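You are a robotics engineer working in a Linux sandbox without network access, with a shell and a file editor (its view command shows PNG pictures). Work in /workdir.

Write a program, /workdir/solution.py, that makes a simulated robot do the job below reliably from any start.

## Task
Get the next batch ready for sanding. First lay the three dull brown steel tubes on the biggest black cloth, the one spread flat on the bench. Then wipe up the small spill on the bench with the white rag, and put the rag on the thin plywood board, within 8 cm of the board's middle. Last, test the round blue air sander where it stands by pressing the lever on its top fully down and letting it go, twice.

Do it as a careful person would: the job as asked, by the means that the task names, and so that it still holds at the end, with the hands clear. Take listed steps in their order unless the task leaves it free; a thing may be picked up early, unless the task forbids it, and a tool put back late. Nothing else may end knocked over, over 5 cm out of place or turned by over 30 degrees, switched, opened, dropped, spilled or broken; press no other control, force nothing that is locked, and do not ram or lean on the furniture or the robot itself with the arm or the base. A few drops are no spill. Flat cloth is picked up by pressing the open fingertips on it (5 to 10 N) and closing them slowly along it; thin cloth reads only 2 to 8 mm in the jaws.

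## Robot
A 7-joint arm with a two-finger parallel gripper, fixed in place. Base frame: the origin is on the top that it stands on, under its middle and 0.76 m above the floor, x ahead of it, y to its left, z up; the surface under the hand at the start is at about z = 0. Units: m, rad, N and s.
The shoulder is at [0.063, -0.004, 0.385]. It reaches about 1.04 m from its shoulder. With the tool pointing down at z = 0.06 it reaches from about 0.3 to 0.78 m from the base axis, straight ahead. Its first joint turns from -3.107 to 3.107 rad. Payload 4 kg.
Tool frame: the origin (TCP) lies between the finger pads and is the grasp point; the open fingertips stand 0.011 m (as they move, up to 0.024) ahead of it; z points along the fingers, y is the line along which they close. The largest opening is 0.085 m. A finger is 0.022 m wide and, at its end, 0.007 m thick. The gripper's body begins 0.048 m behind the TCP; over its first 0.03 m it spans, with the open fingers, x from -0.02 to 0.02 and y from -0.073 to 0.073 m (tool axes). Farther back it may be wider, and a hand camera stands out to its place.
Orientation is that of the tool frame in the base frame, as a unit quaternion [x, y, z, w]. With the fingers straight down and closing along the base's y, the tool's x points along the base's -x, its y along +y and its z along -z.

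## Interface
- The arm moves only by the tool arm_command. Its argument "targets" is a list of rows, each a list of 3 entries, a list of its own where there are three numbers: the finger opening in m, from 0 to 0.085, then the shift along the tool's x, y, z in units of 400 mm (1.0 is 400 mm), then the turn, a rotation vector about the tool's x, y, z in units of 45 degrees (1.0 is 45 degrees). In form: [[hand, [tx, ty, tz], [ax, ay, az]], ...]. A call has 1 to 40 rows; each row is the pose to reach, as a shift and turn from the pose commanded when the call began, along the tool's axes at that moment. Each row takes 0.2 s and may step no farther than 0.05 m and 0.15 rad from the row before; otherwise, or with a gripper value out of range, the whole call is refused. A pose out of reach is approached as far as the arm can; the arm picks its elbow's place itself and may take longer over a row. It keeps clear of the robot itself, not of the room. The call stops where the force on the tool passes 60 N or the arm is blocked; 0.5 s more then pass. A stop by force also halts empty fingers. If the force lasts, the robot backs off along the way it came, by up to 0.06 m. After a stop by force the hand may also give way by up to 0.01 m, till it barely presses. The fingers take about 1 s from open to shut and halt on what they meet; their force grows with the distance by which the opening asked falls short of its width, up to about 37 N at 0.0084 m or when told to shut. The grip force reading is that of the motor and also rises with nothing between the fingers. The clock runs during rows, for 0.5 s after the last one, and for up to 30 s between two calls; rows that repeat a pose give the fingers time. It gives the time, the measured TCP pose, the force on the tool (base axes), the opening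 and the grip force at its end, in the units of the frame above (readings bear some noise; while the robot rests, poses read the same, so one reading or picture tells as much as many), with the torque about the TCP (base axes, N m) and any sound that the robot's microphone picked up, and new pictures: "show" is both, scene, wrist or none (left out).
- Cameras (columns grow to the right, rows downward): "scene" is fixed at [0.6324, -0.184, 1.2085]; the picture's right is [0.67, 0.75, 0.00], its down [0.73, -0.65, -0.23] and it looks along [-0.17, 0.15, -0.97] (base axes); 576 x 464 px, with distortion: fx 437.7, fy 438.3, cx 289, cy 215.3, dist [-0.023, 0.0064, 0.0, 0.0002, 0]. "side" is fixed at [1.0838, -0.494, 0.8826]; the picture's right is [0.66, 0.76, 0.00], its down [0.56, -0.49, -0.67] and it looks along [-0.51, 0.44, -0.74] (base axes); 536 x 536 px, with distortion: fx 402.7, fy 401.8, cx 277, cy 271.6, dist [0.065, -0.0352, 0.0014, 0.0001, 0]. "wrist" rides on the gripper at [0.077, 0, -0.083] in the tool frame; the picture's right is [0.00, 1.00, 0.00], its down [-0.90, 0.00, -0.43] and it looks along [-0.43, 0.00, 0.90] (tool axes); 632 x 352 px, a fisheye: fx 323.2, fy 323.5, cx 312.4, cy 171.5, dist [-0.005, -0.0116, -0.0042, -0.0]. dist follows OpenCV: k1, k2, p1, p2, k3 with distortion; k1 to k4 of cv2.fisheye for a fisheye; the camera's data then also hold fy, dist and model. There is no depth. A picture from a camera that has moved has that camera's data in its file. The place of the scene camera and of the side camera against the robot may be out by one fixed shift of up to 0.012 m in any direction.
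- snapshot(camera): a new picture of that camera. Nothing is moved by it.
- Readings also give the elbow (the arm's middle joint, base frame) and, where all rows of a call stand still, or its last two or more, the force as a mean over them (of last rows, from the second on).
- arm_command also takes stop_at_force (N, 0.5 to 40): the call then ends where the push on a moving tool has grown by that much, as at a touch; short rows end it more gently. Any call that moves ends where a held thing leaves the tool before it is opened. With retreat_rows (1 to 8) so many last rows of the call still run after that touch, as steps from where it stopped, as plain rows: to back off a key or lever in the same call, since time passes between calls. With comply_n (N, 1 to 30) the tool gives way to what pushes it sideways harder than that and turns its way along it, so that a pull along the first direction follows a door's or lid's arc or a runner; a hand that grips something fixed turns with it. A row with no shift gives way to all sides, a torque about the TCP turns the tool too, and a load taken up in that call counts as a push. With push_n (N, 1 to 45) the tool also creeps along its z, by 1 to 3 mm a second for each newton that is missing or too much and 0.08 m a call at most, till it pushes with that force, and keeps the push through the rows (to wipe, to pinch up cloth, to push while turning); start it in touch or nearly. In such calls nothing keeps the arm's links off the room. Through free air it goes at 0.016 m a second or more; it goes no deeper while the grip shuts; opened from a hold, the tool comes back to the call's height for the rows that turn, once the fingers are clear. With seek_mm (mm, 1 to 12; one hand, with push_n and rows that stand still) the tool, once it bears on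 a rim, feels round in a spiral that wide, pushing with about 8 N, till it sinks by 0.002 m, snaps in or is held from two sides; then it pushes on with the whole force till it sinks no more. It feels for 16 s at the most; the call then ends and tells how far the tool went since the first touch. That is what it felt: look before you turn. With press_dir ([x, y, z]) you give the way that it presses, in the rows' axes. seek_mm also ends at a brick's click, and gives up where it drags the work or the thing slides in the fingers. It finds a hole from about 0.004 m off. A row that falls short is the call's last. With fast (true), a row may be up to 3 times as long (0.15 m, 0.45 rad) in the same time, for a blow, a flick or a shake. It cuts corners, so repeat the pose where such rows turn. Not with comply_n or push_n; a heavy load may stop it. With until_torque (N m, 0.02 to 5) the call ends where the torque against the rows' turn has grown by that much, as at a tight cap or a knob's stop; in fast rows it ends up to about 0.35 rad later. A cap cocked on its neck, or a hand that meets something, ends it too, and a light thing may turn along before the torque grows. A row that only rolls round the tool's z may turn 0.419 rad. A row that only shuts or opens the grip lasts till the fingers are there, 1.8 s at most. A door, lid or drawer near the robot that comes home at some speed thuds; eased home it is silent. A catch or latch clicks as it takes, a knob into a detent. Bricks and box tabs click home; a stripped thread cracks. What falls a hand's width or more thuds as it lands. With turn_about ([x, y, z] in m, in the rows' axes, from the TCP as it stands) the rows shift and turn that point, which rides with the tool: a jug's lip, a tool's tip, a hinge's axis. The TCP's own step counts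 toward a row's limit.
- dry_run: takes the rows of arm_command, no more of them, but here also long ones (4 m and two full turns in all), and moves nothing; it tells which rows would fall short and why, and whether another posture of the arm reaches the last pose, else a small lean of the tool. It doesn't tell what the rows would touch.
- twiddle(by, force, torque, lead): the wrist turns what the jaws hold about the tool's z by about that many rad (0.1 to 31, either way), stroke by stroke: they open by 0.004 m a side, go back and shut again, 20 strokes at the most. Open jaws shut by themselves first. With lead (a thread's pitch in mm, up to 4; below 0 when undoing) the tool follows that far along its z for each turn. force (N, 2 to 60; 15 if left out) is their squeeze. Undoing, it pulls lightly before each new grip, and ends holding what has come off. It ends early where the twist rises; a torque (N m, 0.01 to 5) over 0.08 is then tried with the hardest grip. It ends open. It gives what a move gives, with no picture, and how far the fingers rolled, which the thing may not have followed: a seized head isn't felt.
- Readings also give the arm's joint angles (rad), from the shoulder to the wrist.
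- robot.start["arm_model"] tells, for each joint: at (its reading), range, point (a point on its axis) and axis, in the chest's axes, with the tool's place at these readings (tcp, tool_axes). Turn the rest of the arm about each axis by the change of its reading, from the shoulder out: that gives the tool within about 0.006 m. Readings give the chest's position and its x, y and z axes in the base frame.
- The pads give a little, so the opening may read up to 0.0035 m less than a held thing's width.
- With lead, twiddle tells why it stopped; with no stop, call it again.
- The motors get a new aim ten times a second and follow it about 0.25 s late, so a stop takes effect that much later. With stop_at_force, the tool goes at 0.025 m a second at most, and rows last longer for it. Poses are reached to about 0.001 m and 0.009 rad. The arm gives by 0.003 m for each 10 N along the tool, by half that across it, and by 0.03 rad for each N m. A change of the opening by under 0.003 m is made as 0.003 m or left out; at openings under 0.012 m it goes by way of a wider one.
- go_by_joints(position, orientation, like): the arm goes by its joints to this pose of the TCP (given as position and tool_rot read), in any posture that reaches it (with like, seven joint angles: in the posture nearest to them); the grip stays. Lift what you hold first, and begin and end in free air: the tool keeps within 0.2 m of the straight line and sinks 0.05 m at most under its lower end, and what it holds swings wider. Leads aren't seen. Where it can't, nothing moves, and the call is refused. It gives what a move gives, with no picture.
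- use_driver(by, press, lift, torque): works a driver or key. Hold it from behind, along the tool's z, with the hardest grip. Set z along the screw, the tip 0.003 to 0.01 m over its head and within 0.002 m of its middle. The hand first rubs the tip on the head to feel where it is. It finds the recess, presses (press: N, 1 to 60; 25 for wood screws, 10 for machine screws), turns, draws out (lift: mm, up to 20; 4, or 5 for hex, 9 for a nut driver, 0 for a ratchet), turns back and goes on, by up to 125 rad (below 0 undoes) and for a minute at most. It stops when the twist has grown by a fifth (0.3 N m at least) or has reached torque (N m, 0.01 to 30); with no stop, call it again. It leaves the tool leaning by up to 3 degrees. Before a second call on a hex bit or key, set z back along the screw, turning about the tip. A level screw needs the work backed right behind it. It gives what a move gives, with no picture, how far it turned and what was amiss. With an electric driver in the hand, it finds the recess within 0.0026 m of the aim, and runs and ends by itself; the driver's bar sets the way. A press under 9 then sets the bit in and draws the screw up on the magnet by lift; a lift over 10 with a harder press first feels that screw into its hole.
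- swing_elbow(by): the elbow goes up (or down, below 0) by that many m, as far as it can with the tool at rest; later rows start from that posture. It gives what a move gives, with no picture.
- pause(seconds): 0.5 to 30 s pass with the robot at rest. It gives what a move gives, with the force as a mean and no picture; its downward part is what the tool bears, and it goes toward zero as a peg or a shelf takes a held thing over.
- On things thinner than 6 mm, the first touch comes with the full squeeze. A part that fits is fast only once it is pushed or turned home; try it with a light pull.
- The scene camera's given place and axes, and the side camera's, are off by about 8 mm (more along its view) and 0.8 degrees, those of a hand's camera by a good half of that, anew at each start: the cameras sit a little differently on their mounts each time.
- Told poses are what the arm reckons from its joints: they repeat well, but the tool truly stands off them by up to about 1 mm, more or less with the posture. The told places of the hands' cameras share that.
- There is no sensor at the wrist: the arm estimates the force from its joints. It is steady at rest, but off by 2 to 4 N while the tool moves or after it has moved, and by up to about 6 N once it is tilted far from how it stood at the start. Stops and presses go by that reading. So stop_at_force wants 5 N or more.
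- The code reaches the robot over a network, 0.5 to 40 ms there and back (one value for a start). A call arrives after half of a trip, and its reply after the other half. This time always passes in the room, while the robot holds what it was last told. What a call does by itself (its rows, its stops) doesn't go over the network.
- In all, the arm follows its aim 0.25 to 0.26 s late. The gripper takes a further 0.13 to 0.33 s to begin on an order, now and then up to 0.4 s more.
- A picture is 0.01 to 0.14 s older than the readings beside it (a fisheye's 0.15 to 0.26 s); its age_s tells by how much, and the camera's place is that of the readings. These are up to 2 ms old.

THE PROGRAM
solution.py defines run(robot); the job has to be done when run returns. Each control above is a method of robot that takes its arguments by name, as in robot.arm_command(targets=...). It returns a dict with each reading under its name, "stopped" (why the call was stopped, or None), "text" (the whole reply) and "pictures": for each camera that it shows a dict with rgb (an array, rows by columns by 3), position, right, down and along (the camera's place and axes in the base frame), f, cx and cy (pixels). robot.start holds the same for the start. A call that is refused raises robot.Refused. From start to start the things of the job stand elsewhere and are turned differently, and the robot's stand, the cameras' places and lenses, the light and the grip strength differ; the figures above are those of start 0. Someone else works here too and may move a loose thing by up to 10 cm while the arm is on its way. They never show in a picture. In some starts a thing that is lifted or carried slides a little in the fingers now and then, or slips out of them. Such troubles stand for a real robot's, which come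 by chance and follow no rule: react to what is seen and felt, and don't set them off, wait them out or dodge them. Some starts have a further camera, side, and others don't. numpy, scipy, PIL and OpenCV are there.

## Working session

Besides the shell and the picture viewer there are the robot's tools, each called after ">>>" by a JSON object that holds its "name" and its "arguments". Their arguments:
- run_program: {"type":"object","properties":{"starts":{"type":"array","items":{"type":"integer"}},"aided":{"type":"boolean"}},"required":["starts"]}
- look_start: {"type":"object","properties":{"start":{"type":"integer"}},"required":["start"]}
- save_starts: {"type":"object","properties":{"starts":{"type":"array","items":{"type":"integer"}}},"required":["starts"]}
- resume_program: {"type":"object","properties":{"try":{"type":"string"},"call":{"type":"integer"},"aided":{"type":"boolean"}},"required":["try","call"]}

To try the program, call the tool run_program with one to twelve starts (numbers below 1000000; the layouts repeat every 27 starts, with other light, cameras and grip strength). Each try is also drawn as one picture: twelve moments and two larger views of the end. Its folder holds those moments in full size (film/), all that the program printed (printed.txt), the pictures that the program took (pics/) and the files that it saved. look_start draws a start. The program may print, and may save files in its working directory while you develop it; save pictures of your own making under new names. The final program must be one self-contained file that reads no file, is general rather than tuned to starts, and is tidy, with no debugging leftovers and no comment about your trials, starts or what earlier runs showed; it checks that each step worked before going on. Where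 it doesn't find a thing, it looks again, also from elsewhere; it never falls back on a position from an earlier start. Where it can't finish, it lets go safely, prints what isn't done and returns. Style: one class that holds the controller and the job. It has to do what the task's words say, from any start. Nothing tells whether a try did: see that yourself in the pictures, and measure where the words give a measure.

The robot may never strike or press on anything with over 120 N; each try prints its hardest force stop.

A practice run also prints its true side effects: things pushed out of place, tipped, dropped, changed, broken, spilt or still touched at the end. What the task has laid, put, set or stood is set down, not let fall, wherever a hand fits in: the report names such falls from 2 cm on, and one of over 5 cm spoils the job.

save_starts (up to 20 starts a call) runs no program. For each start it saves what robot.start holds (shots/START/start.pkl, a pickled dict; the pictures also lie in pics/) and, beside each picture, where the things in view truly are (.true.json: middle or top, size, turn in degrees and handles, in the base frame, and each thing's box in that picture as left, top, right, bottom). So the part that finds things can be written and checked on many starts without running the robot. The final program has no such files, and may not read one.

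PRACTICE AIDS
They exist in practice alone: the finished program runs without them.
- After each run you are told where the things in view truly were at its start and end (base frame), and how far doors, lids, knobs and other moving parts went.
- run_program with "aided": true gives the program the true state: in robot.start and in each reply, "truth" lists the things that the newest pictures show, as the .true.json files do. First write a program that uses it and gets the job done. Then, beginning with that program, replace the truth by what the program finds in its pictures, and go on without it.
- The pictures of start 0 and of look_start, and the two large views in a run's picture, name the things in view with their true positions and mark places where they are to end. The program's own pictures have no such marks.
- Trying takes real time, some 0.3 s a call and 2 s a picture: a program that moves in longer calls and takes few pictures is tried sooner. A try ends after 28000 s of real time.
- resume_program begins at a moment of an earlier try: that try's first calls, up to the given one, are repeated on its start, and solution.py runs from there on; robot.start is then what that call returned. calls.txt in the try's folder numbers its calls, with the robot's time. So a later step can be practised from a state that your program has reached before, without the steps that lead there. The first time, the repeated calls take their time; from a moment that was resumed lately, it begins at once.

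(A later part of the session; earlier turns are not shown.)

>>> {"name": "run_program", "arguments": {"starts": [930992,922446,122845,391967,674145,633152,537799,246229,167041,796575,772521,641734]}}

```text
start 930992: the program ran to its end; ended at 216 s after 132 calls; force stops 0; side effects: none; picture: runs/019_start930992/film.png
truly, at the start (base frame, m): dull steel tube middle [0.881, 0.163, 0.006], turned -150.0 degrees; black work cloth middle [0.504, 0.367, 0.001], its own corners [[0.151, 0.59, 0.001], [0.205, 0.164, 0.001], [0.833, 0.24, 0.001], [0.825, 0.598, 0.001]], 100% lying open; dull steel tube middle [0.63, 0.03, 0.006], turned 0.0 degrees; dull steel tube middle [0.687, -0.02, 0.006], turned 0.0 degrees; white rag middle [0.378, 0.165, 0.011], its own corners [[0.221, 0.166, 0.002], [0.3, 0.107, 0.001], [0.552, 0.084, 0.001], [0.435, 0.269, 0.001]], 90% lying open; plywood offcut middle [0.65, -0.2, 0.005], turned 0.0 degrees; sander lever middle [0.28, -0.221, 0.107], turned to -11.0 degrees (shut -11.0, open 1.0); sanded steel tube middle [0.329, 0.537, 0.018], turned -13.0 degrees; sanded steel tube middle [0.334, 0.529, 0.007], turned -13.0 degrees; sanded steel tube middle [0.34, 0.548, 0.018], turned -13.0 degrees; sanded steel tube middle [0.34, 0.541, 0.007], turned -13.0 degrees; sanded steel tube middle [0.338, 0.562, 0.018], turned -13.0 degrees; sanded steel tube middle [0.345, 0.581, 0.028], turned -13.0 degrees
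truly, at the end (base frame, m): dull steel tube middle [0.586, 0.452, 0.007], turned 170.0 degrees; black work cloth middle [0.504, 0.367, 0.001], its own corners [[0.151, 0.59, 0.001], [0.205, 0.164, 0.001], [0.833, 0.24, 0.001], [0.825, 0.598, 0.001]], 100% lying open; dull steel tube middle [0.575, 0.392, 0.007], turned -10.0 degrees; dull steel tube middle [0.561, 0.344, 0.007], turned -10.0 degrees; white rag middle [0.659, -0.224, 0.021], its own corners [[0.711, -0.21, 0.011], [0.619, -0.225, 0.01], [0.555, -0.204, 0.005], [0.726, -0.282, 0.01]], 47% lying open; plywood offcut middle [0.65, -0.2, 0.005], turned 0.0 degrees; sander lever middle [0.282, -0.223, 0.107], turned to -11.0 degrees (shut -11.0, open 1.0); air sander middle [0.282, -0.236, 0.058], turned -89.0 degrees; sander pad middle [0.281, -0.212, 0.008], turned to -0.7 degrees (shut 0.0, open 360.0); used P240 sanding disc middle [0.281, -0.212, 0.0], turned -90.0 degrees; sanding block middle [0.45, -0.191, 0.015], turned -10.0 degrees; blow gun trigger middle [0.37, -0.416, 0.011], turned to -0.0 degrees (shut 0.0, open 15.0); blow gun middle [0.4, -0.396, 0.011], turned -90.0 degrees; black air hose middle [0.528, -0.484, 0.011]; pressure knob middle [0.636, -0.573, 0.218], turned to 210.0 degrees (shut 0.0, open 270.0); red air valve middle [0.606, -0.62, 0.309], turned to 0.0 degrees (shut 90.0, open 0.0)
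truly, parts that move: sander lever turns from -11 (shut) to 1 (open) degrees: -11 at the start, -11 to 1 on the way, -11 at the end; red air valve turns from 90 (shut) to 0 (open) degrees: 0 at the start, 0 to 0 on the way, 0 at the end; pressure knob turns from 0 (shut) to 270 (open) degrees: 210 at the start, 210 to 210 on the way, 210 at the end; sander pad turns from 0 (shut) to 360 (open) degrees: -0 at the start, -1.1 to 3.6 on the way, -0.7 at the end; blow gun trigger turns from 0 (shut) to 15 (open) degrees: -0 at the start, -0 to -0 on the way, -0 at the end
The job is done.

start 922446: the program ran to its end; ended at 227 s after 144 calls; force stops 0; side effects: none; picture: runs/019_start922446/film.png
truly, at the start (base frame, m): dull steel tube middle [0.868, 0.257, 0.007], turned 135.0 degrees; black work cloth middle [0.504, 0.367, 0.001], its own corners [[0.151, 0.59, 0.001], [0.205, 0.164, 0.001], [0.833, 0.24, 0.001], [0.825, 0.598, 0.001]], 100% lying open; dull steel tube middle [0.63, 0.03, 0.006], turned 0.0 degrees; dull steel tube middle [0.687, -0.02, 0.006], turned 0.0 degrees; white rag middle [0.378, 0.165, 0.011], its own corners [[0.221, 0.166, 0.002], [0.3, 0.107, 0.001], [0.552, 0.084, 0.001], [0.435, 0.269, 0.001]], 90% lying open; plywood offcut middle [0.817, -0.138, 0.005], turned 90.0 degrees; sander lever middle [0.28, -0.221, 0.107], turned to -11.0 degrees (shut -11.0, open 1.0); sanding block middle [0.45, -0.19, 0.015], turned -10.0 degrees; air sander middle [0.28, -0.234, 0.058], turned -90.0 degrees; sander pad middle [0.28, -0.21, 0.008], turned to -0.0 degrees (shut 0.0, open 360.0); used P240 sanding disc middle [0.28, -0.21, 0.0], turned -90.0 degrees
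truly, at the end (base frame, m): dull steel tube middle [0.611, 0.32, 0.007], turned -170.0 degrees; black work cloth middle [0.505, 0.368, 0.001], its own corners [[0.151, 0.59, 0.001], [0.206, 0.164, 0.001], [0.834, 0.242, 0.001], [0.825, 0.598, 0.001]], 100% lying open; dull steel tube middle [0.539, 0.381, 0.007], turned 10.0 degrees; dull steel tube middle [0.553, 0.441, 0.007], turned 10.0 degrees; white rag middle [0.802, -0.121, 0.024], its own corners [[0.809, -0.162, 0.014], [0.729, -0.123, 0.039], [0.87, -0.233, 0.006], [0.848, -0.041, 0.008]], 58% lying open; plywood offcut middle [0.817, -0.138, 0.005], turned 90.0 degrees; sander lever middle [0.281, -0.223, 0.107], turned to -11.0 degrees (shut -11.0, open 1.0); air sander middle [0.281, -0.236, 0.058], turned -91.0 degrees; sander pad middle [0.281, -0.212, 0.008], turned to 0.9 degrees (shut 0.0, open 360.0); used P240 sanding disc middle [0.281, -0.212, 0.0], turned -90.0 degrees; sanding block middle [0.45, -0.191, 0.015], turned -11.0 degrees; blow gun trigger middle [0.37, -0.416, 0.011], turned to -0.0 degrees (shut 0.0, open 15.0); blow gun middle [0.4, -0.396, 0.011], turned -90.0 degrees; black air hose middle [0.528, -0.484, 0.011]; pressure knob middle [0.636, -0.573, 0.218], turned to 210.0 degrees (shut 0.0, open 270.0); red air valve middle [0.606, -0.62, 0.309], turned to 0.0 degrees (shut 90.0, open 0.0)
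truly, parts that move: sander lever turns from -11 (shut) to 1 (open) degrees: -11 at the start, -11 to 1 on the way, -11 at the end; sander pad turns from 0 (shut) to 360 (open) degrees: -0 at the start, -0 to 5.4 on the way, 0.9 at the end; red air valve turns from 90 (shut) to 0 (open) degrees: 0 at the start, 0 to 0 on the way, 0 at the end; pressure knob turns from 0 (shut) to 270 (open) degrees: 210 at the start, 210 to 210 on the way, 210 at the end; blow gun trigger turns from 0 (shut) to 15 (open) degrees: -0 at the start, -0 to -0 on the way, -0 at the end
The job is done.

start 122845: the program ran to its end; ended at 227 s after 136 calls; force stops 0; side effects: none; picture: runs/019_start122845/film.png
truly, at the start (base frame, m): dull steel tube middle [0.161, 0.262, 0.006], turned 153.0 degrees; black work cloth middle [0.267, -0.363, 0.001], its own corners [[0.36, -0.77, 0.001], [0.623, -0.431, 0.001], [0.125, -0.04, 0.001], [-0.123, -0.299, 0.001]], 100% lying open; dull steel tube middle [0.417, -0.035, 0.006], turned 135.0 degrees; dull steel tube middle [0.412, 0.04, 0.006], turned 135.0 degrees; white rag middle [0.5, -0.309, 0.011], its own corners [[0.61, -0.421, 0.002], [0.596, -0.323, 0.001], [0.435, -0.129, 0.001], [0.386, -0.342, 0.001]], 90% lying open; plywood offcut middle [0.566, 0.141, 0.005], turned 135.0 degrees; sander lever middle [0.842, -0.105, 0.107], turned to -11.0 degrees (shut -11.0, open 1.0); sanded steel tube middle [0.272, -0.607, 0.018], turned 122.0 degrees; sanded steel tube middle [0.274, -0.598, 0.007], turned 122.0 degrees; sanded steel tube middle [0.256, -0.606, 0.018], turned 122.0 degrees; sanded steel tube middle [0.261, -0.602, 0.007], turned 122.0 degrees; sanded steel tube middle [0.247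, -0.604, 0.007], turned 122.0 degrees; sanded steel tube middle [0.248, -0.618, 0.018], turned 122.0 degrees; sanded steel tube middle [0.229, -0.626, 0.028], turned 122.0 degrees; sanded steel tube middle [0.237, -0.625, 0.017], turned 122.0 degrees; sanded steel tube middle [0.231, -0.628, 0.007], turned 122.0 degrees
truly, at the end (base frame, m): dull steel tube middle [0.268, -0.289, 0.007], turned 130.0 degrees; black work cloth middle [0.267, -0.363, 0.001], its own corners [[0.36, -0.77, 0.001], [0.623, -0.43, 0.001], [0.125, -0.04, 0.001], [-0.122, -0.299, 0.001]], 100% lying open; dull steel tube middle [0.215, -0.319, 0.007], turned 130.0 degrees; dull steel tube middle [0.167, -0.343, 0.007], turned 130.0 degrees; white rag middle [0.546, 0.138, 0.021], its own corners [[0.535, 0.087, 0.012], [0.524, 0.184, 0.009], [0.47, 0.215, 0.0], [0.572, 0.048, 0.009]], 50% lying open; plywood offcut middle [0.566, 0.141, 0.005], turned 135.0 degrees; sander lever middle [0.848, -0.105, 0.107], turned to -11.0 degrees (shut -11.0, open 1.0); sanding block middle [0.7, -0.007, 0.015], turned 125.0 degrees; air sander middle [0.857, -0.096, 0.058], turned 44.0 degrees; sander pad middle [0.84, -0.113, 0.008], turned to 1.3 degrees (shut 0.0, open 360.0); used P240 sanding disc middle [0.84, -0.113, 0.0], turned 45.0 degrees; blow gun trigger middle [0.917, 0.096, 0.011], turned to -0.0 degrees (shut 0.0, open 15.0)
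truly, parts that move: sander lever turns from -11 (shut) to 1 (open) degrees: -11 at the start, -11 to 1 on the way, -11 at the end; sander pad turns from 0 (shut) to 360 (open) degrees: -0 at the start, -2 to 1.3 on the way, 1.3 at the end; pressure knob turns from 0 (shut) to 270 (open) degrees: 210 at the start, 210 to 210 on the way, 210 at the end; red air valve turns from 90 (shut) to 0 (open) degrees: 0 at the start, 0 to 0 on the way, 0 at the end; blow gun trigger turns from 0 (shut) to 15 (open) degrees: -0 at the start, -0 to -0 on the way, -0 at the end
The job is done.

start 391967: the program ran to its end; ended at 246 s after 144 calls; force stops 0; side effects: none; picture: runs/019_start391967/film.png
truly, at the start (base frame, m): dull steel tube middle [0.99, 0.06, 0.006], turned -56.0 degrees; black work cloth middle [0.454, 0.318, 0.001], its own corners [[0.101, 0.54, 0.001], [0.155, 0.115, 0.001], [0.783, 0.19, 0.001], [0.775, 0.548, 0.001]], 100% lying open; dull steel tube middle [0.58, -0.02, 0.006], turned 0.0 degrees; dull steel tube middle [0.637, -0.07, 0.006], turned 0.0 degrees; white rag middle [0.328, 0.115, 0.011], its own corners [[0.171, 0.116, 0.002], [0.25, 0.057, 0.001], [0.502, 0.034, 0.001], [0.385, 0.219, 0.001]], 90% lying open; plywood offcut middle [0.6, -0.25, 0.005], turned 0.0 degrees; sander lever middle [0.23, -0.271, 0.107], turned to -11.0 degrees (shut -11.0, open 1.0); sanded steel tube middle [0.279, 0.487, 0.018], turned -13.0 degrees; sanded steel tube middle [0.29, 0.498, 0.018], turned -13.0 degrees; sanded steel tube middle [0.284, 0.479, 0.007], turned -13.0 degrees; sanded steel tube middle [0.29, 0.491, 0.007], turned -13.0 degrees; sanded steel tube middle [0.298, 0.503, 0.007], turned -13.0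 degrees; sanded steel tube middle [0.288, 0.512, 0.018], turned -13.0 degrees; sanded steel tube middle [0.295, 0.531, 0.028], turned -13.0 degrees; sanded steel tube middle [0.29, 0.525, 0.017], turned -13.0 degrees; sanded steel tube middle [0.29, 0.538, 0.017], turned -13.0 degrees
truly, at the end (base frame, m): dull steel tube middle [0.522, 0.415, 0.007], turned 0.0 degrees; black work cloth middle [0.454, 0.318, 0.001], its own corners [[0.101, 0.54, 0.001], [0.155, 0.114, 0.001], [0.783, 0.19, 0.001], [0.775, 0.548, 0.001]], 100% lying open; dull steel tube middle [0.537, 0.344, 0.007], turned 0.0 degrees; dull steel tube middle [0.563, 0.296, 0.007], turned 0.0 degrees; white rag middle [0.607, -0.274, 0.023], its own corners [[0.665, -0.252, 0.012], [0.572, -0.284, 0.011], [0.486, -0.263, 0.0], [0.678, -0.331, 0.026]], 43% lying open; plywood offcut middle [0.6, -0.25, 0.005], turned 0.0 degrees; sander lever middle [0.231, -0.273, 0.107], turned to -11.0 degrees (shut -11.0, open 1.0); air sander middle [0.231, -0.286, 0.058], turned -91.0 degrees; sander pad middle [0.231, -0.262, 0.008], turned to 1.2 degrees (shut 0.0, open 360.0); used P240 sanding disc middle [0.231, -0.262, 0.0], turned -90.0 degrees; sanding block middle [0.401, -0.248, 0.015], turned -9.0 degrees; blow gun trigger middle [0.32, -0.466, 0.011], turned to -0.0 degrees (shut 0.0, open 15.0); blow gun middle [0.35, -0.446, 0.011], turned -90.0 degrees; black air hose middle [0.478, -0.534, 0.011]
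truly, parts that move: sander lever turns from -11 (shut) to 1 (open) degrees: -11 at the start, -11 to 1 on the way, -11 at the end; red air valve turns from 90 (shut) to 0 (open) degrees: 0 at the start, 0 to 0 on the way, 0 at the end; pressure knob turns from 0 (shut) to 270 (open) degrees: 210 at the start, 210 to 210 on the way, 210 at the end; sander pad turns from 0 (shut) to 360 (open) degrees: -0 at the start, -0 to 6.4 on the way, 1.2 at the end; blow gun trigger turns from 0 (shut) to 15 (open) degrees: -0 at the start, -0 to -0 on the way, -0 at the end
The job is done.

start 674145: the program ran to its end; ended at 252 s after 156 calls; force stops 0; side effects: none; picture: runs/019_start674145/film.png
truly, at the start (base frame, m): dull steel tube middle [0.948, 0.198, 0.006], turned -77.0 degrees; black work cloth middle [0.404, 0.318, 0.001], its own corners [[0.051, 0.54, 0.001], [0.105, 0.115, 0.001], [0.733, 0.19, 0.001], [0.725, 0.548, 0.001]], 100% lying open; dull steel tube middle [0.53, -0.02, 0.006], turned 0.0 degrees; dull steel tube middle [0.587, -0.07, 0.006], turned 0.0 degrees; white rag middle [0.278, 0.115, 0.011], its own corners [[0.121, 0.116, 0.002], [0.2, 0.057, 0.001], [0.452, 0.034, 0.001], [0.335, 0.219, 0.001]], 90% lying open; plywood offcut middle [0.55, -0.25, 0.005], turned 0.0 degrees; sander lever middle [0.18, -0.271, 0.107], turned to -11.0 degrees (shut -11.0, open 1.0); sanding block middle [0.35, -0.24, 0.015], turned -10.0 degrees
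truly, at the end (base frame, m): dull steel tube middle [0.516, 0.38, 0.007], turned 170.0 degrees; black work cloth middle [0.404, 0.318, 0.001], its own corners [[0.051, 0.54, 0.001], [0.107, 0.113, 0.001], [0.733, 0.19, 0.001], [0.725, 0.548, 0.001]], 100% lying open; dull steel tube middle [0.446, 0.283, 0.007], turned -10.0 degrees; dull steel tube middle [0.478, 0.332, 0.007], turned -10.0 degrees; white rag middle [0.567, -0.286, 0.02], its own corners [[0.64, -0.298, 0.013], [0.543, -0.299, 0.009], [0.424, -0.331, 0.002], [0.637, -0.336, 0.02]], 55% lying open; plywood offcut middle [0.55, -0.25, 0.005], turned 0.0 degrees; sander lever middle [0.182, -0.273, 0.107], turned to -11.0 degrees (shut -11.0, open 1.0); air sander middle [0.182, -0.285, 0.058], turned -87.0 degrees; sander pad middle [0.181, -0.262, 0.008], turned to -2.3 degrees (shut 0.0, open 360.0); used P240 sanding disc middle [0.181, -0.262, 0.0], turned -90.0 degrees; blow gun trigger middle [0.27, -0.466, 0.011], turned to -0.0 degrees (shut 0.0, open 15.0); sanding block middle [0.351, -0.255, 0.015], turned -12.0 degrees; blow gun middle [0.3, -0.446, 0.011], turned -90.0 degrees; black air hose middle [0.428, -0.534, 0.011]; pressure knob middle [0.536, -0.623, 0.218], turned to 210.0 degrees (shut 0.0, open 270.0); red air valve middle [0.506, -0.67, 0.309], turned to 0.0 degrees (shut 90.0, open 0.0)
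truly, parts that move: sander lever turns from -11 (shut) to 1 (open) degrees: -11 at the start, -11 to 1 on the way, -11 at the end; red air valve turns from 90 (shut) to 0 (open) degrees: 0 at the start, 0 to 0 on the way, 0 at the end; pressure knob turns from 0 (shut) to 270 (open) degrees: 210 at the start, 210 to 210 on the way, 210 at the end; sander pad turns from 0 (shut) to 360 (open) degrees: -0 at the start, -2.3 to 7.2 on the way, -2.3 at the end; blow gun trigger turns from 0 (shut) to 15 (open) degrees: -0 at the start, -0 to -0 on the way, -0 at the end
The job is done.

start 633152: the program ran to its end; ended at 236 s after 140 calls; force stops 0; side effects: none; picture: runs/019_start633152/film.png
truly, at the start (base frame, m): dull steel tube middle [0.186, 0.319, 0.006], turned -12.0 degrees; black work cloth middle [0.267, -0.363, 0.001], its own corners [[0.36, -0.77, 0.001], [0.623, -0.431, 0.001], [0.125, -0.04, 0.001], [-0.123, -0.299, 0.001]], 100% lying open; dull steel tube middle [0.404, 0.002, 0.006], turned -47.0 degrees; dull steel tube middle [0.412, 0.04, 0.006], turned 135.0 degrees; white rag middle [0.5, -0.309, 0.011], its own corners [[0.61, -0.421, 0.002], [0.596, -0.323, 0.001], [0.435, -0.129, 0.001], [0.386, -0.342, 0.001]], 90% lying open; plywood offcut middle [0.482, 0.154, 0.005], turned -142.0 degrees; sander lever middle [0.842, -0.105, 0.107], turned to -11.0 degrees (shut -11.0, open 1.0); sanding block middle [0.7, -0.007, 0.015], turned 125.0 degrees; tube stand middle [0.569, 0.371, 0.038], turned 45.0 degrees
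truly, at the end (base frame, m): dull steel tube middle [0.229, -0.272, 0.007], turned -40.0 degrees; black work cloth middle [0.267, -0.363, 0.001], its own corners [[0.36, -0.77, 0.001], [0.623, -0.431, 0.001], [0.125, -0.04, 0.001], [-0.122, -0.299, 0.001]], 100% lying open; dull steel tube middle [0.204, -0.392, 0.007], turned -40.0 degrees; dull steel tube middle [0.216, -0.332, 0.007], turned 140.0 degrees; white rag middle [0.488, 0.125, 0.019], its own corners [[0.566, -0.001, 0.014], [0.57, 0.097, 0.01], [0.542, 0.243, 0.015], [0.371, 0.137, 0.004]], 70% lying open; plywood offcut middle [0.482, 0.154, 0.005], turned -142.0 degrees; sander lever middle [0.847, -0.105, 0.107], turned to -11.0 degrees (shut -11.0, open 1.0); sanding block middle [0.7, -0.007, 0.015], turned 125.0 degrees; air sander middle [0.856, -0.096, 0.058], turned 45.0 degrees; sander pad middle [0.84, -0.113, 0.008], turned to 0.5 degrees (shut 0.0, open 360.0); used P240 sanding disc middle [0.84, -0.113, 0.0], turned 45.0 degrees; blow gun trigger middle [0.917, 0.096, 0.011], turned to -0.0 degrees (shut 0.0, open 15.0)
truly, parts that move: sander lever turns from -11 (shut) to 1 (open) degrees: -11 at the start, -11 to 1 on the way, -11 at the end; sander pad turns from 0 (shut) to 360 (open) degrees: -0 at the start, -4 to 0.5 on the way, 0.5 at the end; pressure knob turns from 0 (shut) to 270 (open) degrees: 210 at the start, 210 to 210 on the way, 210 at the end; blow gun trigger turns from 0 (shut) to 15 (open) degrees: -0 at the start, -0 to -0 on the way, -0 at the end
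The job is done.

start 537799: the program ran to its end; ended at 247 s after 144 calls; force stops 0; side effects: none; picture: runs/019_start537799/film.png
truly, at the start (base frame, m): dull steel tube middle [1.003, 0.132, 0.006], turned 156.0 degrees; black work cloth middle [0.454, 0.318, 0.001], its own corners [[0.101, 0.54, 0.001], [0.155, 0.115, 0.001], [0.783, 0.19, 0.001], [0.775, 0.548, 0.001]], 100% lying open; dull steel tube middle [0.58, -0.02, 0.006], turned 0.0 degrees; dull steel tube middle [0.691, -0.099, 0.006], turned 179.0 degrees; white rag middle [0.328, 0.115, 0.011], its own corners [[0.171, 0.116, 0.002], [0.25, 0.057, 0.001], [0.502, 0.034, 0.001], [0.385, 0.219, 0.001]], 90% lying open; plywood offcut middle [0.628, -0.216, 0.005], turned -96.0 degrees; sander lever middle [0.23, -0.271, 0.107], turned to -11.0 degrees (shut -11.0, open 1.0)
truly, at the end (base frame, m): dull steel tube middle [0.564, 0.273, 0.007], turned 180.0 degrees; black work cloth middle [0.454, 0.318, 0.001], its own corners [[0.101, 0.54, 0.001], [0.157, 0.114, 0.001], [0.783, 0.19, 0.001], [0.775, 0.548, 0.001]], 100% lying open; dull steel tube middle [0.538, 0.333, 0.007], turned 0.0 degrees; dull steel tube middle [0.553, 0.393, 0.007], turned -180.0 degrees; white rag middle [0.643, -0.23, 0.023], its own corners [[0.593, -0.19, 0.014], [0.663, -0.258, 0.01], [0.693, -0.347, 0.002], [0.653, -0.153, 0.009]], 40% lying open; plywood offcut middle [0.628, -0.216, 0.005], turned -96.0 degrees; sander lever middle [0.232, -0.272, 0.107], turned to -11.0 degrees (shut -11.0, open 1.0); air sander middle [0.232, -0.285, 0.058], turned -87.0 degrees; sander pad middle [0.231, -0.261, 0.008], turned to -2.7 degrees (shut 0.0, open 360.0); used P240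 sanding disc middle [0.231, -0.261, 0.0], turned -90.0 degrees; sanding block middle [0.4, -0.241, 0.015], turned -10.0 degrees; blow gun trigger middle [0.32, -0.466, 0.011], turned to -0.0 degrees (shut 0.0, open 15.0); blow gun middle [0.35, -0.446, 0.011], turned -90.0 degrees; black air hose middle [0.478, -0.534, 0.011]
truly, parts that move: sander lever turns from -11 (shut) to 1 (open) degrees: -11 at the start, -11 to 1 on the way, -11 at the end; red air valve turns from 90 (shut) to 0 (open) degrees: 0 at the start, 0 to 0 on the way, 0 at the end; pressure knob turns from 0 (shut) to 270 (open) degrees: 210 at the start, 210 to 210 on the way, 210 at the end; sander pad turns from 0 (shut) to 360 (open) degrees: -0 at the start, -2.7 to 7.7 on the way, -2.7 at the end; blow gun trigger turns from 0 (shut) to 15 (open) degrees: -0 at the start, -0 to -0 on the way, -0 at the end
The job is done.

start 246229: the program ran to its end; ended at 244 s after 142 calls; force stops 0; side effects: none; picture: runs/019_start246229/film.png
truly, at the start (base frame, m): dull steel tube middle [0.891, 0.195, 0.007], turned 134.0 degrees; black work cloth middle [0.504, 0.317, 0.001], its own corners [[0.151, 0.54, 0.001], [0.205, 0.114, 0.001], [0.833, 0.19, 0.001], [0.825, 0.548, 0.001]], 100% lying open; dull steel tube middle [0.63, -0.02, 0.006], turned 0.0 degrees; dull steel tube middle [0.687, -0.07, 0.006], turned 0.0 degrees; white rag middle [0.378, 0.115, 0.011], its own corners [[0.221, 0.116, 0.002], [0.3, 0.057, 0.001], [0.552, 0.034, 0.001], [0.435, 0.219, 0.001]], 90% lying open; plywood offcut middle [0.701, -0.206, 0.005], turned 97.0 degrees; sander lever middle [0.28, -0.271, 0.107], turned to -11.0 degrees (shut -11.0, open 1.0);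 sanded steel tube middle [0.329, 0.487, 0.018], turned -13.0 degrees; sanded steel tube middle [0.334, 0.479, 0.007], turned -13.0 degrees; sanded steel tube middle [0.34, 0.498, 0.018], turned -13.0 degrees; sanded steel tube middle [0.34, 0.491, 0.007], turned -13.0 degrees; sanded steel tube middle [0.338, 0.512, 0.018], turned -13.0 degrees; sanded steel tube middle [0.348, 0.503, 0.007], turned -13.0 degrees; sanded steel tube middle [0.345, 0.531, 0.028], turned -13.0 degrees; sanded steel tube middle [0.34, 0.525, 0.017], turned -13.0 degrees; sanded steel tube middle [0.337, 0.519, 0.007], turned -13.0 degrees
truly, at the end (base frame, m): dull steel tube middle [0.58, 0.394, 0.007], turned 170.0 degrees; black work cloth middle [0.504, 0.318, 0.001], its own corners [[0.151, 0.54, 0.001], [0.206, 0.114, 0.001], [0.833, 0.19, 0.001], [0.825, 0.548, 0.001]], 100% lying open; dull steel tube middle [0.557, 0.335, 0.007], turned -10.0 degrees; dull steel tube middle [0.545, 0.286, 0.007], turned -10.0 degrees; white rag middle [0.704, -0.186, 0.021], its own corners [[0.631, -0.141, 0.018], [0.688, -0.221, 0.011], [0.81, -0.295, 0.011], [0.708, -0.111, 0.019]], 49% lying open; plywood offcut middle [0.701, -0.206, 0.005], turned 97.0 degrees; sander lever middle [0.281, -0.273, 0.107], turned to -11.0 degrees (shut -11.0, open 1.0); air sander middle [0.281, -0.286, 0.058], turned -92.0 degrees; sander pad middle [0.281, -0.262, 0.008], turned to 2.1 degrees (shut 0.0, open 360.0); used P240 sanding disc middle [0.281, -0.262, 0.0], turned -90.0 degrees; sanding block middle [0.451, -0.25, 0.015], turned -11.0 degrees; blow gun trigger middle [0.37, -0.466, 0.011], turned to -0.0 degrees (shut 0.0, open 15.0); blow gun middle [0.4, -0.446, 0.011], turned -90.0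 degrees
truly, parts that move: sander lever turns from -11 (shut) to 1 (open) degrees: -11 at the start, -11 to 1 on the way, -11 at the end; red air valve turns from 90 (shut) to 0 (open) degrees: 0 at the start, 0 to 0 on the way, 0 at the end; pressure knob turns from 0 (shut) to 270 (open) degrees: 210 at the start, 210 to 210 on the way, 210 at the end; sander pad turns from 0 (shut) to 360 (open) degrees: -0 at the start, -0 to 6.1 on the way, 2.1 at the end; blow gun trigger turns from 0 (shut) to 15 (open) degrees: -0 at the start, -0 to -0 on the way, -0 at the end
The job is done.

start 167041: the program ran to its end; ended at 258 s after 144 calls; force stops 0; side effects: none; picture: runs/019_start167041/film.png
truly, at the start (base frame, m): dull steel tube middle [0.168, 0.254, 0.006], turned 15.0 degrees; black work cloth middle [0.267, -0.363, 0.001], its own corners [[0.36, -0.77, 0.001], [0.623, -0.431, 0.001], [0.125, -0.04, 0.001], [-0.123, -0.299, 0.001]], 100% lying open; dull steel tube middle [0.417, -0.035, 0.006], turned 135.0 degrees; dull steel tube middle [0.412, 0.04, 0.006], turned 135.0 degrees; white rag middle [0.5, -0.309, 0.011], its own corners [[0.61, -0.421, 0.002], [0.596, -0.323, 0.001], [0.435, -0.129, 0.001], [0.386, -0.342, 0.001]], 90% lying open; plywood offcut middle [0.566, 0.141, 0.005], turned 135.0 degrees; sander lever middle [0.842, -0.105, 0.107], turned to -11.0 degrees (shut -11.0, open 1.0); sanded steel tube middle [0.272, -0.607, 0.018], turned 122.0 degrees; sanded steel tube middle [0.274, -0.598, 0.007], turned 122.0 degrees; sanded steel tube middle [0.256, -0.606, 0.018], turned 122.0 degrees; sanded steel tube middle [0.261, -0.602, 0.007], turned 122.0 degrees; sanded steel tube middle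 [0.247, -0.604, 0.007], turned 122.0 degrees; sanded steel tube middle [0.248, -0.618, 0.018], turned 122.0 degrees; sanded steel tube middle [0.229, -0.626, 0.028], turned 122.0 degrees; sanded steel tube middle [0.237, -0.625, 0.017], turned 122.0 degrees; sanded steel tube middle [0.231, -0.628, 0.007], turned 122.0 degrees
truly, at the end (base frame, m): dull steel tube middle [0.174, -0.361, 0.007], turned -50.0 degrees; black work cloth middle [0.267, -0.363, 0.001], its own corners [[0.36, -0.77, 0.001], [0.623, -0.431, 0.001], [0.125, -0.04, 0.001], [-0.122, -0.299, 0.001]], 100% lying open; dull steel tube middle [0.212, -0.318, 0.007], turned 130.0 degrees; dull steel tube middle [0.249, -0.282, 0.007], turned 130.0 degrees; white rag middle [0.604, 0.147, 0.023], its own corners [[0.682, 0.088, 0.021], [0.646, 0.178, 0.009], [0.532, 0.225, 0.009], [0.625, 0.083, 0.01]], 42% lying open; plywood offcut middle [0.566, 0.141, 0.005], turned 135.0 degrees; sander lever middle [0.847, -0.106, 0.107], turned to -11.0 degrees (shut -11.0, open 1.0); sanding block middle [0.706, -0.002, 0.015], turned 123.0 degrees; air sander middle [0.856, -0.097, 0.058], turned 45.0 degrees; sander pad middle [0.839, -0.113, 0.008], turned to 0.4 degrees (shut 0.0, open 360.0); used P240 sanding disc middle [0.839, -0.113, 0.0], turned 45.0 degrees; blow gun trigger middle [0.917, 0.096, 0.011], turned to -0.0 degrees (shut 0.0, open 15.0)
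truly, parts that move: sander lever turns from -11 (shut) to 1 (open) degrees: -11 at the start, -11 to 1 on the way, -11 at the end; sander pad turns from 0 (shut) to 360 (open) degrees: -0 at the start, -2.5 to 0.4 on the way, 0.4 at the end; pressure knob turns from 0 (shut) to 270 (open) degrees: 210 at the start, 210 to 210 on the way, 210 at the end; red air valve turns from 90 (shut) to 0 (open) degrees: 0 at the start, 0 to 0 on the way, 0 at the end; blow gun trigger turns from 0 (shut) to 15 (open) degrees: -0 at the start, -0 to -0 on the way, -0 at the end
The job is done.

start 796575: the program ran to its end; ended at 228 s after 134 calls; force stops 0; side effects: none; picture: runs/019_start796575/film.png
truly, at the start (base frame, m): dull steel tube middle [0.161, 0.263, 0.006], turned -7.0 degrees; black work cloth middle [0.267, -0.363, 0.001], its own corners [[0.36, -0.77, 0.001], [0.623, -0.431, 0.001], [0.125, -0.04, 0.001], [-0.123, -0.299, 0.001]], 100% lying open; dull steel tube middle [0.417, -0.035, 0.006], turned 135.0 degrees; dull steel tube middle [0.427, 0.021, 0.006], turned -44.0 degrees; white rag middle [0.5, -0.309, 0.011], its own corners [[0.61, -0.421, 0.002], [0.596, -0.323, 0.001], [0.435, -0.129, 0.001], [0.386, -0.342, 0.001]], 90% lying open; plywood offcut middle [0.526, 0.102, 0.005], turned 45.0 degrees; sander lever middle [0.842, -0.105, 0.107], turned to -11.0 degrees (shut -11.0, open 1.0); sanded steel tube middle [0.272, -0.607, 0.018], turned 122.0 degrees; sanded steel tube middle [0.274, -0.598, 0.007], turned 122.0 degrees; sanded steel tube middle [0.256, -0.606, 0.018], turned 122.0 degrees; sanded steel tube middle [0.261, -0.602, 0.007], turned 122.0 degrees; sanded steel tube middle [0.247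, -0.604, 0.007], turned 122.0 degrees; sanded steel tube middle [0.248, -0.618, 0.018], turned 122.0 degrees; sanded steel tube middle [0.229, -0.626, 0.028], turned 122.0 degrees; sanded steel tube middle [0.237, -0.625, 0.017], turned 122.0 degrees; sanded steel tube middle [0.231, -0.628, 0.007], turned 122.0 degrees
truly, at the end (base frame, m): dull steel tube middle [0.228, -0.26, 0.007], turned -40.0 degrees; black work cloth middle [0.267, -0.363, 0.001], its own corners [[0.36, -0.77, 0.001], [0.623, -0.431, 0.001], [0.125, -0.04, 0.001], [-0.122, -0.299, 0.001]], 100% lying open; dull steel tube middle [0.202, -0.378, 0.007], turned 140.0 degrees; dull steel tube middle [0.213, -0.319, 0.007], turned -40.0 degrees; white rag middle [0.532, 0.118, 0.022], its own corners [[0.518, 0.114, 0.012], [0.582, 0.138, 0.011], [0.605, 0.14, 0.009], [0.439, 0.1, 0.007]], 44% lying open; plywood offcut middle [0.526, 0.102, 0.005], turned 45.0 degrees; sander lever middle [0.846, -0.106, 0.107], turned to -11.0 degrees (shut -11.0, open 1.0); sanding block middle [0.7, -0.007, 0.015], turned 125.0 degrees; air sander middle [0.855, -0.097, 0.058], turned 42.0 degrees; sander pad middle [0.837, -0.113, 0.008], turned to 3.4 degrees (shut 0.0, open 360.0); used P240 sanding disc middle [0.837, -0.113, 0.0], turned 46.0 degrees; blow gun trigger middle [0.917, 0.096, 0.011], turned to -0.0 degrees (shut 0.0, open 15.0)
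truly, parts that move: sander lever turns from -11 (shut) to 1 (open) degrees: -11 at the start, -11 to 1 on the way, -11 at the end; sander pad turns from 0 (shut) to 360 (open) degrees: -0 at the start, -0 to 5.6 on the way, 3.4 at the end; pressure knob turns from 0 (shut) to 270 (open) degrees: 210 at the start, 210 to 210 on the way, 210 at the end; blow gun trigger turns from 0 (shut) to 15 (open) degrees: -0 at the start, -0 to -0 on the way, -0 at the end
The job is done.

start 772521: the program ran to its end; ended at 232 s after 136 calls; force stops 0; side effects: none; picture: runs/019_start772521/film.png
truly, at the start (base frame, m): dull steel tube middle [0.91, 0.097, 0.006], turned 143.0 degrees; black work cloth middle [0.404, 0.318, 0.001], its own corners [[0.051, 0.54, 0.001], [0.105, 0.115, 0.001], [0.733, 0.19, 0.001], [0.725, 0.548, 0.001]], 100% lying open; dull steel tube middle [0.53, -0.02, 0.006], turned 0.0 degrees; dull steel tube middle [0.587, -0.07, 0.006], turned 0.0 degrees; white rag middle [0.278, 0.115, 0.011], its own corners [[0.121, 0.116, 0.002], [0.2, 0.057, 0.001], [0.452, 0.034, 0.001], [0.335, 0.219, 0.001]], 90% lying open; plywood offcut middle [0.55, -0.25, 0.005], turned 0.0 degrees; sander lever middle [0.18, -0.271, 0.107], turned to -11.0 degrees (shut -11.0, open 1.0); sanding block middle [0.35, -0.24, 0.015], turned -10.0 degrees; tube stand middle [0.71, -0.415, 0.038], turned -90.0 degrees; air sander middle [0.18, -0.284, 0.058], turned -90.0 degrees; pressure knob middle [0.536, -0.623, 0.218], turned to 210.0 degrees (shut 0.0, open 270.0); black air hose middle [0.428, -0.534, 0.011]; blow gun middle [0.3, -0.446, 0.011], turned -90.0 degrees; sander pad middle [0.18, -0.26, 0.008], turned to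 -0.0 degrees (shut 0.0, open 360.0); used P240 sanding disc middle [0.18, -0.26, 0.0], turned -90.0 degrees; blow gun trigger middle [0.27, -0.466, 0.011], turned to -0.0 degrees (shut 0.0, open 15.0)
truly, at the end (base frame, m): dull steel tube middle [0.506, 0.271, 0.007], turned 180.0 degrees; black work cloth middle [0.404, 0.318, 0.001], its own corners [[0.051, 0.54, 0.001], [0.105, 0.114, 0.001], [0.733, 0.19, 0.001], [0.725, 0.548, 0.001]], 100% lying open; dull steel tube middle [0.48, 0.392, 0.007], turned 0.0 degrees; dull steel tube middle [0.49, 0.332, 0.007], turned 0.0 degrees; white rag middle [0.558, -0.275, 0.022], its own corners [[0.614, -0.233, 0.011], [0.53, -0.281, 0.011], [0.428, -0.344, 0.002], [0.638, -0.301, 0.013]], 49% lying open; plywood offcut middle [0.55, -0.25, 0.005], turned 0.0 degrees; sander lever middle [0.181, -0.274, 0.107], turned to -11.0 degrees (shut -11.0, open 1.0); air sander middle [0.181, -0.286, 0.058], turned -91.0 degrees; sander pad middle [0.181, -0.262, 0.008], turned to 1.0 degrees (shut 0.0, open 360.0); used P240 sanding disc middle [0.181, -0.262, 0.0], turned -90.0 degrees; blow gun trigger middle [0.27, -0.466, 0.011], turned to -0.0 degrees (shut 0.0, open 15.0); sanding block middle [0.351, -0.249, 0.015], turned -10.0 degrees; blow gun middle [0.3, -0.446, 0.011], turned -90.0 degrees; black air hose middle [0.428, -0.534, 0.011]; pressure knob middle [0.536, -0.623, 0.218], turned to 210.0 degrees (shut 0.0, open 270.0); red air valve middle [0.506, -0.67, 0.309], turned to 0.0 degrees (shut 90.0, open 0.0)
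truly, parts that move: sander lever turns from -11 (shut) to 1 (open) degrees: -11 at the start, -11 to 1 on the way, -11 at the end; pressure knob turns from 0 (shut) to 270 (open) degrees: 210 at the start, 210 to 210 on the way, 210 at the end; sander pad turns from 0 (shut) to 360 (open) degrees: -0 at the start, -0.9 to 1.9 on the way, 1 at the end; blow gun trigger turns from 0 (shut) to 15 (open) degrees: -0 at the start, -0 to -0 on the way, -0 at the end; red air valve turns from 90 (shut) to 0 (open) degrees: 0 at the start, 0 to 0 on the way, 0 at the end
The job is done.

start 641734: the program ran to its end; ended at 223 s after 132 calls; force stops 0; side effects: none; picture: runs/019_start641734/film.png
truly, at the start (base frame, m): dull steel tube middle [0.898, 0.155, 0.006], turned -15.0 degrees; black work cloth middle [0.404, 0.318, 0.001], its own corners [[0.051, 0.54, 0.001], [0.105, 0.115, 0.001], [0.733, 0.19, 0.001], [0.725, 0.548, 0.001]], 100% lying open; dull steel tube middle [0.53, -0.02, 0.006], turned 0.0 degrees; dull steel tube middle [0.551, -0.107, 0.006], turned 0.0 degrees; white rag middle [0.278, 0.115, 0.011], its own corners [[0.121, 0.116, 0.002], [0.2, 0.057, 0.001], [0.452, 0.034, 0.001], [0.335, 0.219, 0.001]], 90% lying open; plywood offcut middle [0.55, -0.25, 0.005], turned 0.0 degrees; sander lever middle [0.18, -0.271, 0.107], turned to -11.0 degrees (shut -11.0, open 1.0)
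truly, at the end (base frame, m): dull steel tube middle [0.526, 0.27, 0.007], turned 0.0 degrees; black work cloth middle [0.404, 0.318, 0.001], its own corners [[0.051, 0.54, 0.001], [0.106, 0.113, 0.001], [0.733, 0.19, 0.001], [0.725, 0.548, 0.001]], 100% lying open; dull steel tube middle [0.491, 0.391, 0.007], turned 0.0 degrees; dull steel tube middle [0.49, 0.332, 0.007], turned 0.0 degrees; white rag middle [0.564, -0.268, 0.02], its own corners [[0.609, -0.286, 0.011], [0.524, -0.257, 0.009], [0.426, -0.325, 0.011], [0.639, -0.325, 0.017]], 59% lying open; plywood offcut middle [0.55, -0.25, 0.005], turned 0.0 degrees; sander lever middle [0.18, -0.273, 0.107], turned to -11.0 degrees (shut -11.0, open 1.0); air sander middle [0.18, -0.286, 0.058], turned -90.0 degrees; sander pad middle [0.18, -0.262, 0.008], turned to 0.8 degrees (shut 0.0, open 360.0); used P240 sanding disc middle [0.18, -0.262, 0.0], turned -90.0 degrees; blow gun trigger middle [0.27, -0.466, 0.011], turned to -0.0 degrees (shut 0.0, open 15.0); sanding block middle [0.35, -0.24, 0.015], turned -10.0 degrees; blow gun middle [0.3, -0.446, 0.011], turned -90.0 degrees; black air hose middle [0.428, -0.534, 0.011]; pressure knob middle [0.536, -0.623, 0.218], turned to 210.0 degrees (shut 0.0, open 270.0); red air valve middle [0.506, -0.67, 0.309], turned to 0.0 degrees (shut 90.0, open 0.0)
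truly, parts that move: sander lever turns from -11 (shut) to 1 (open) degrees: -11 at the start, -11 to 1 on the way, -11 at the end; red air valve turns from 90 (shut) to 0 (open) degrees: 0 at the start, 0 to 0 on the way, 0 at the end; pressure knob turns from 0 (shut) to 270 (open) degrees: 210 at the start, 210 to 210 on the way, 210 at the end; sander pad turns from 0 (shut) to 360 (open) degrees: -0 at the start, -0.3 to 6.7 on the way, 0.8 at the end; blow gun trigger turns from 0 (shut) to 15 (open) degrees: -0 at the start, -0 to -0 on the way, -0 at the end
The job is done.
```

```bash
cd /workdir && ls && cat dev/build.sh && ls runs | tail -40 && wc -l dev/parts/* solution.py
```

```text
__pycache__
dev
pics
runs
shots
solution.py
start0
view
cd /workdir; cat dev/parts/*.py > dev/main.py
if [ "$1" = clean ]; then cp dev/main.py solution.py; else cat dev/main.py dev/debug.py $1 > solution.py; fi; python3 -m py_compile solution.py; wc -l solution.py; date
python3 dev/lint.py
016_start824192
016_start830274
016_start92035
016_start938157
017_start125992
017_start134756
017_start15
017_start203742
017_start206291
017_start235306
017_start243735
017_start289798
017_start318603
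017_start610879
017_start670682
017_start760882
018_start128457
018_start134756
018_start381920
018_start39604
018_start503118
018_start547761
018_start664309
018_start718843
018_start72981
018_start760882
018_start847265
018_start915632
019_start122845
019_start167041
019_start246229
019_start391967
019_start537799
019_start633152
019_start641734
019_start674145
019_start772521
019_start796575
019_start922446
019_start930992
   159 dev/parts/a_head.py
   179 dev/parts/b_cam.py
   343 dev/parts/c_find.py
   212 dev/parts/d_move.py
   235 dev/parts/e_tubes.py
   241 dev/parts/f_rag.py
    77 dev/parts/g_sander.py
  1505 solution.py
  2951 total
```

```bash
cd /workdir && cat dev/ends.py; python3 dev/ends.py 019; ls -la view/a.jpg
```

```text
import cv2,glob,sys,numpy as np
ims=[]
for r in sorted(glob.glob(f'/workdir/runs/{sys.argv[1]}_*')):
    im=cv2.imread(sorted(glob.glob(r+'/film/*.png'))[-1])[:,72:568].copy()
    cv2.putText(im,r.split('start')[-1],(5,15),0,0.5,(0,255,255),1); ims.append(im)
ims+=[ims[0]*0]*(-len(ims)%4)
cv2.imwrite('/workdir/view/a.jpg',np.vstack([np.hstack(ims[i:i+4]) for i in range(0,len(ims),4)]))
-rw-r--r-- 1 agent agent 668612 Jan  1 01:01 view/a.jpg
```

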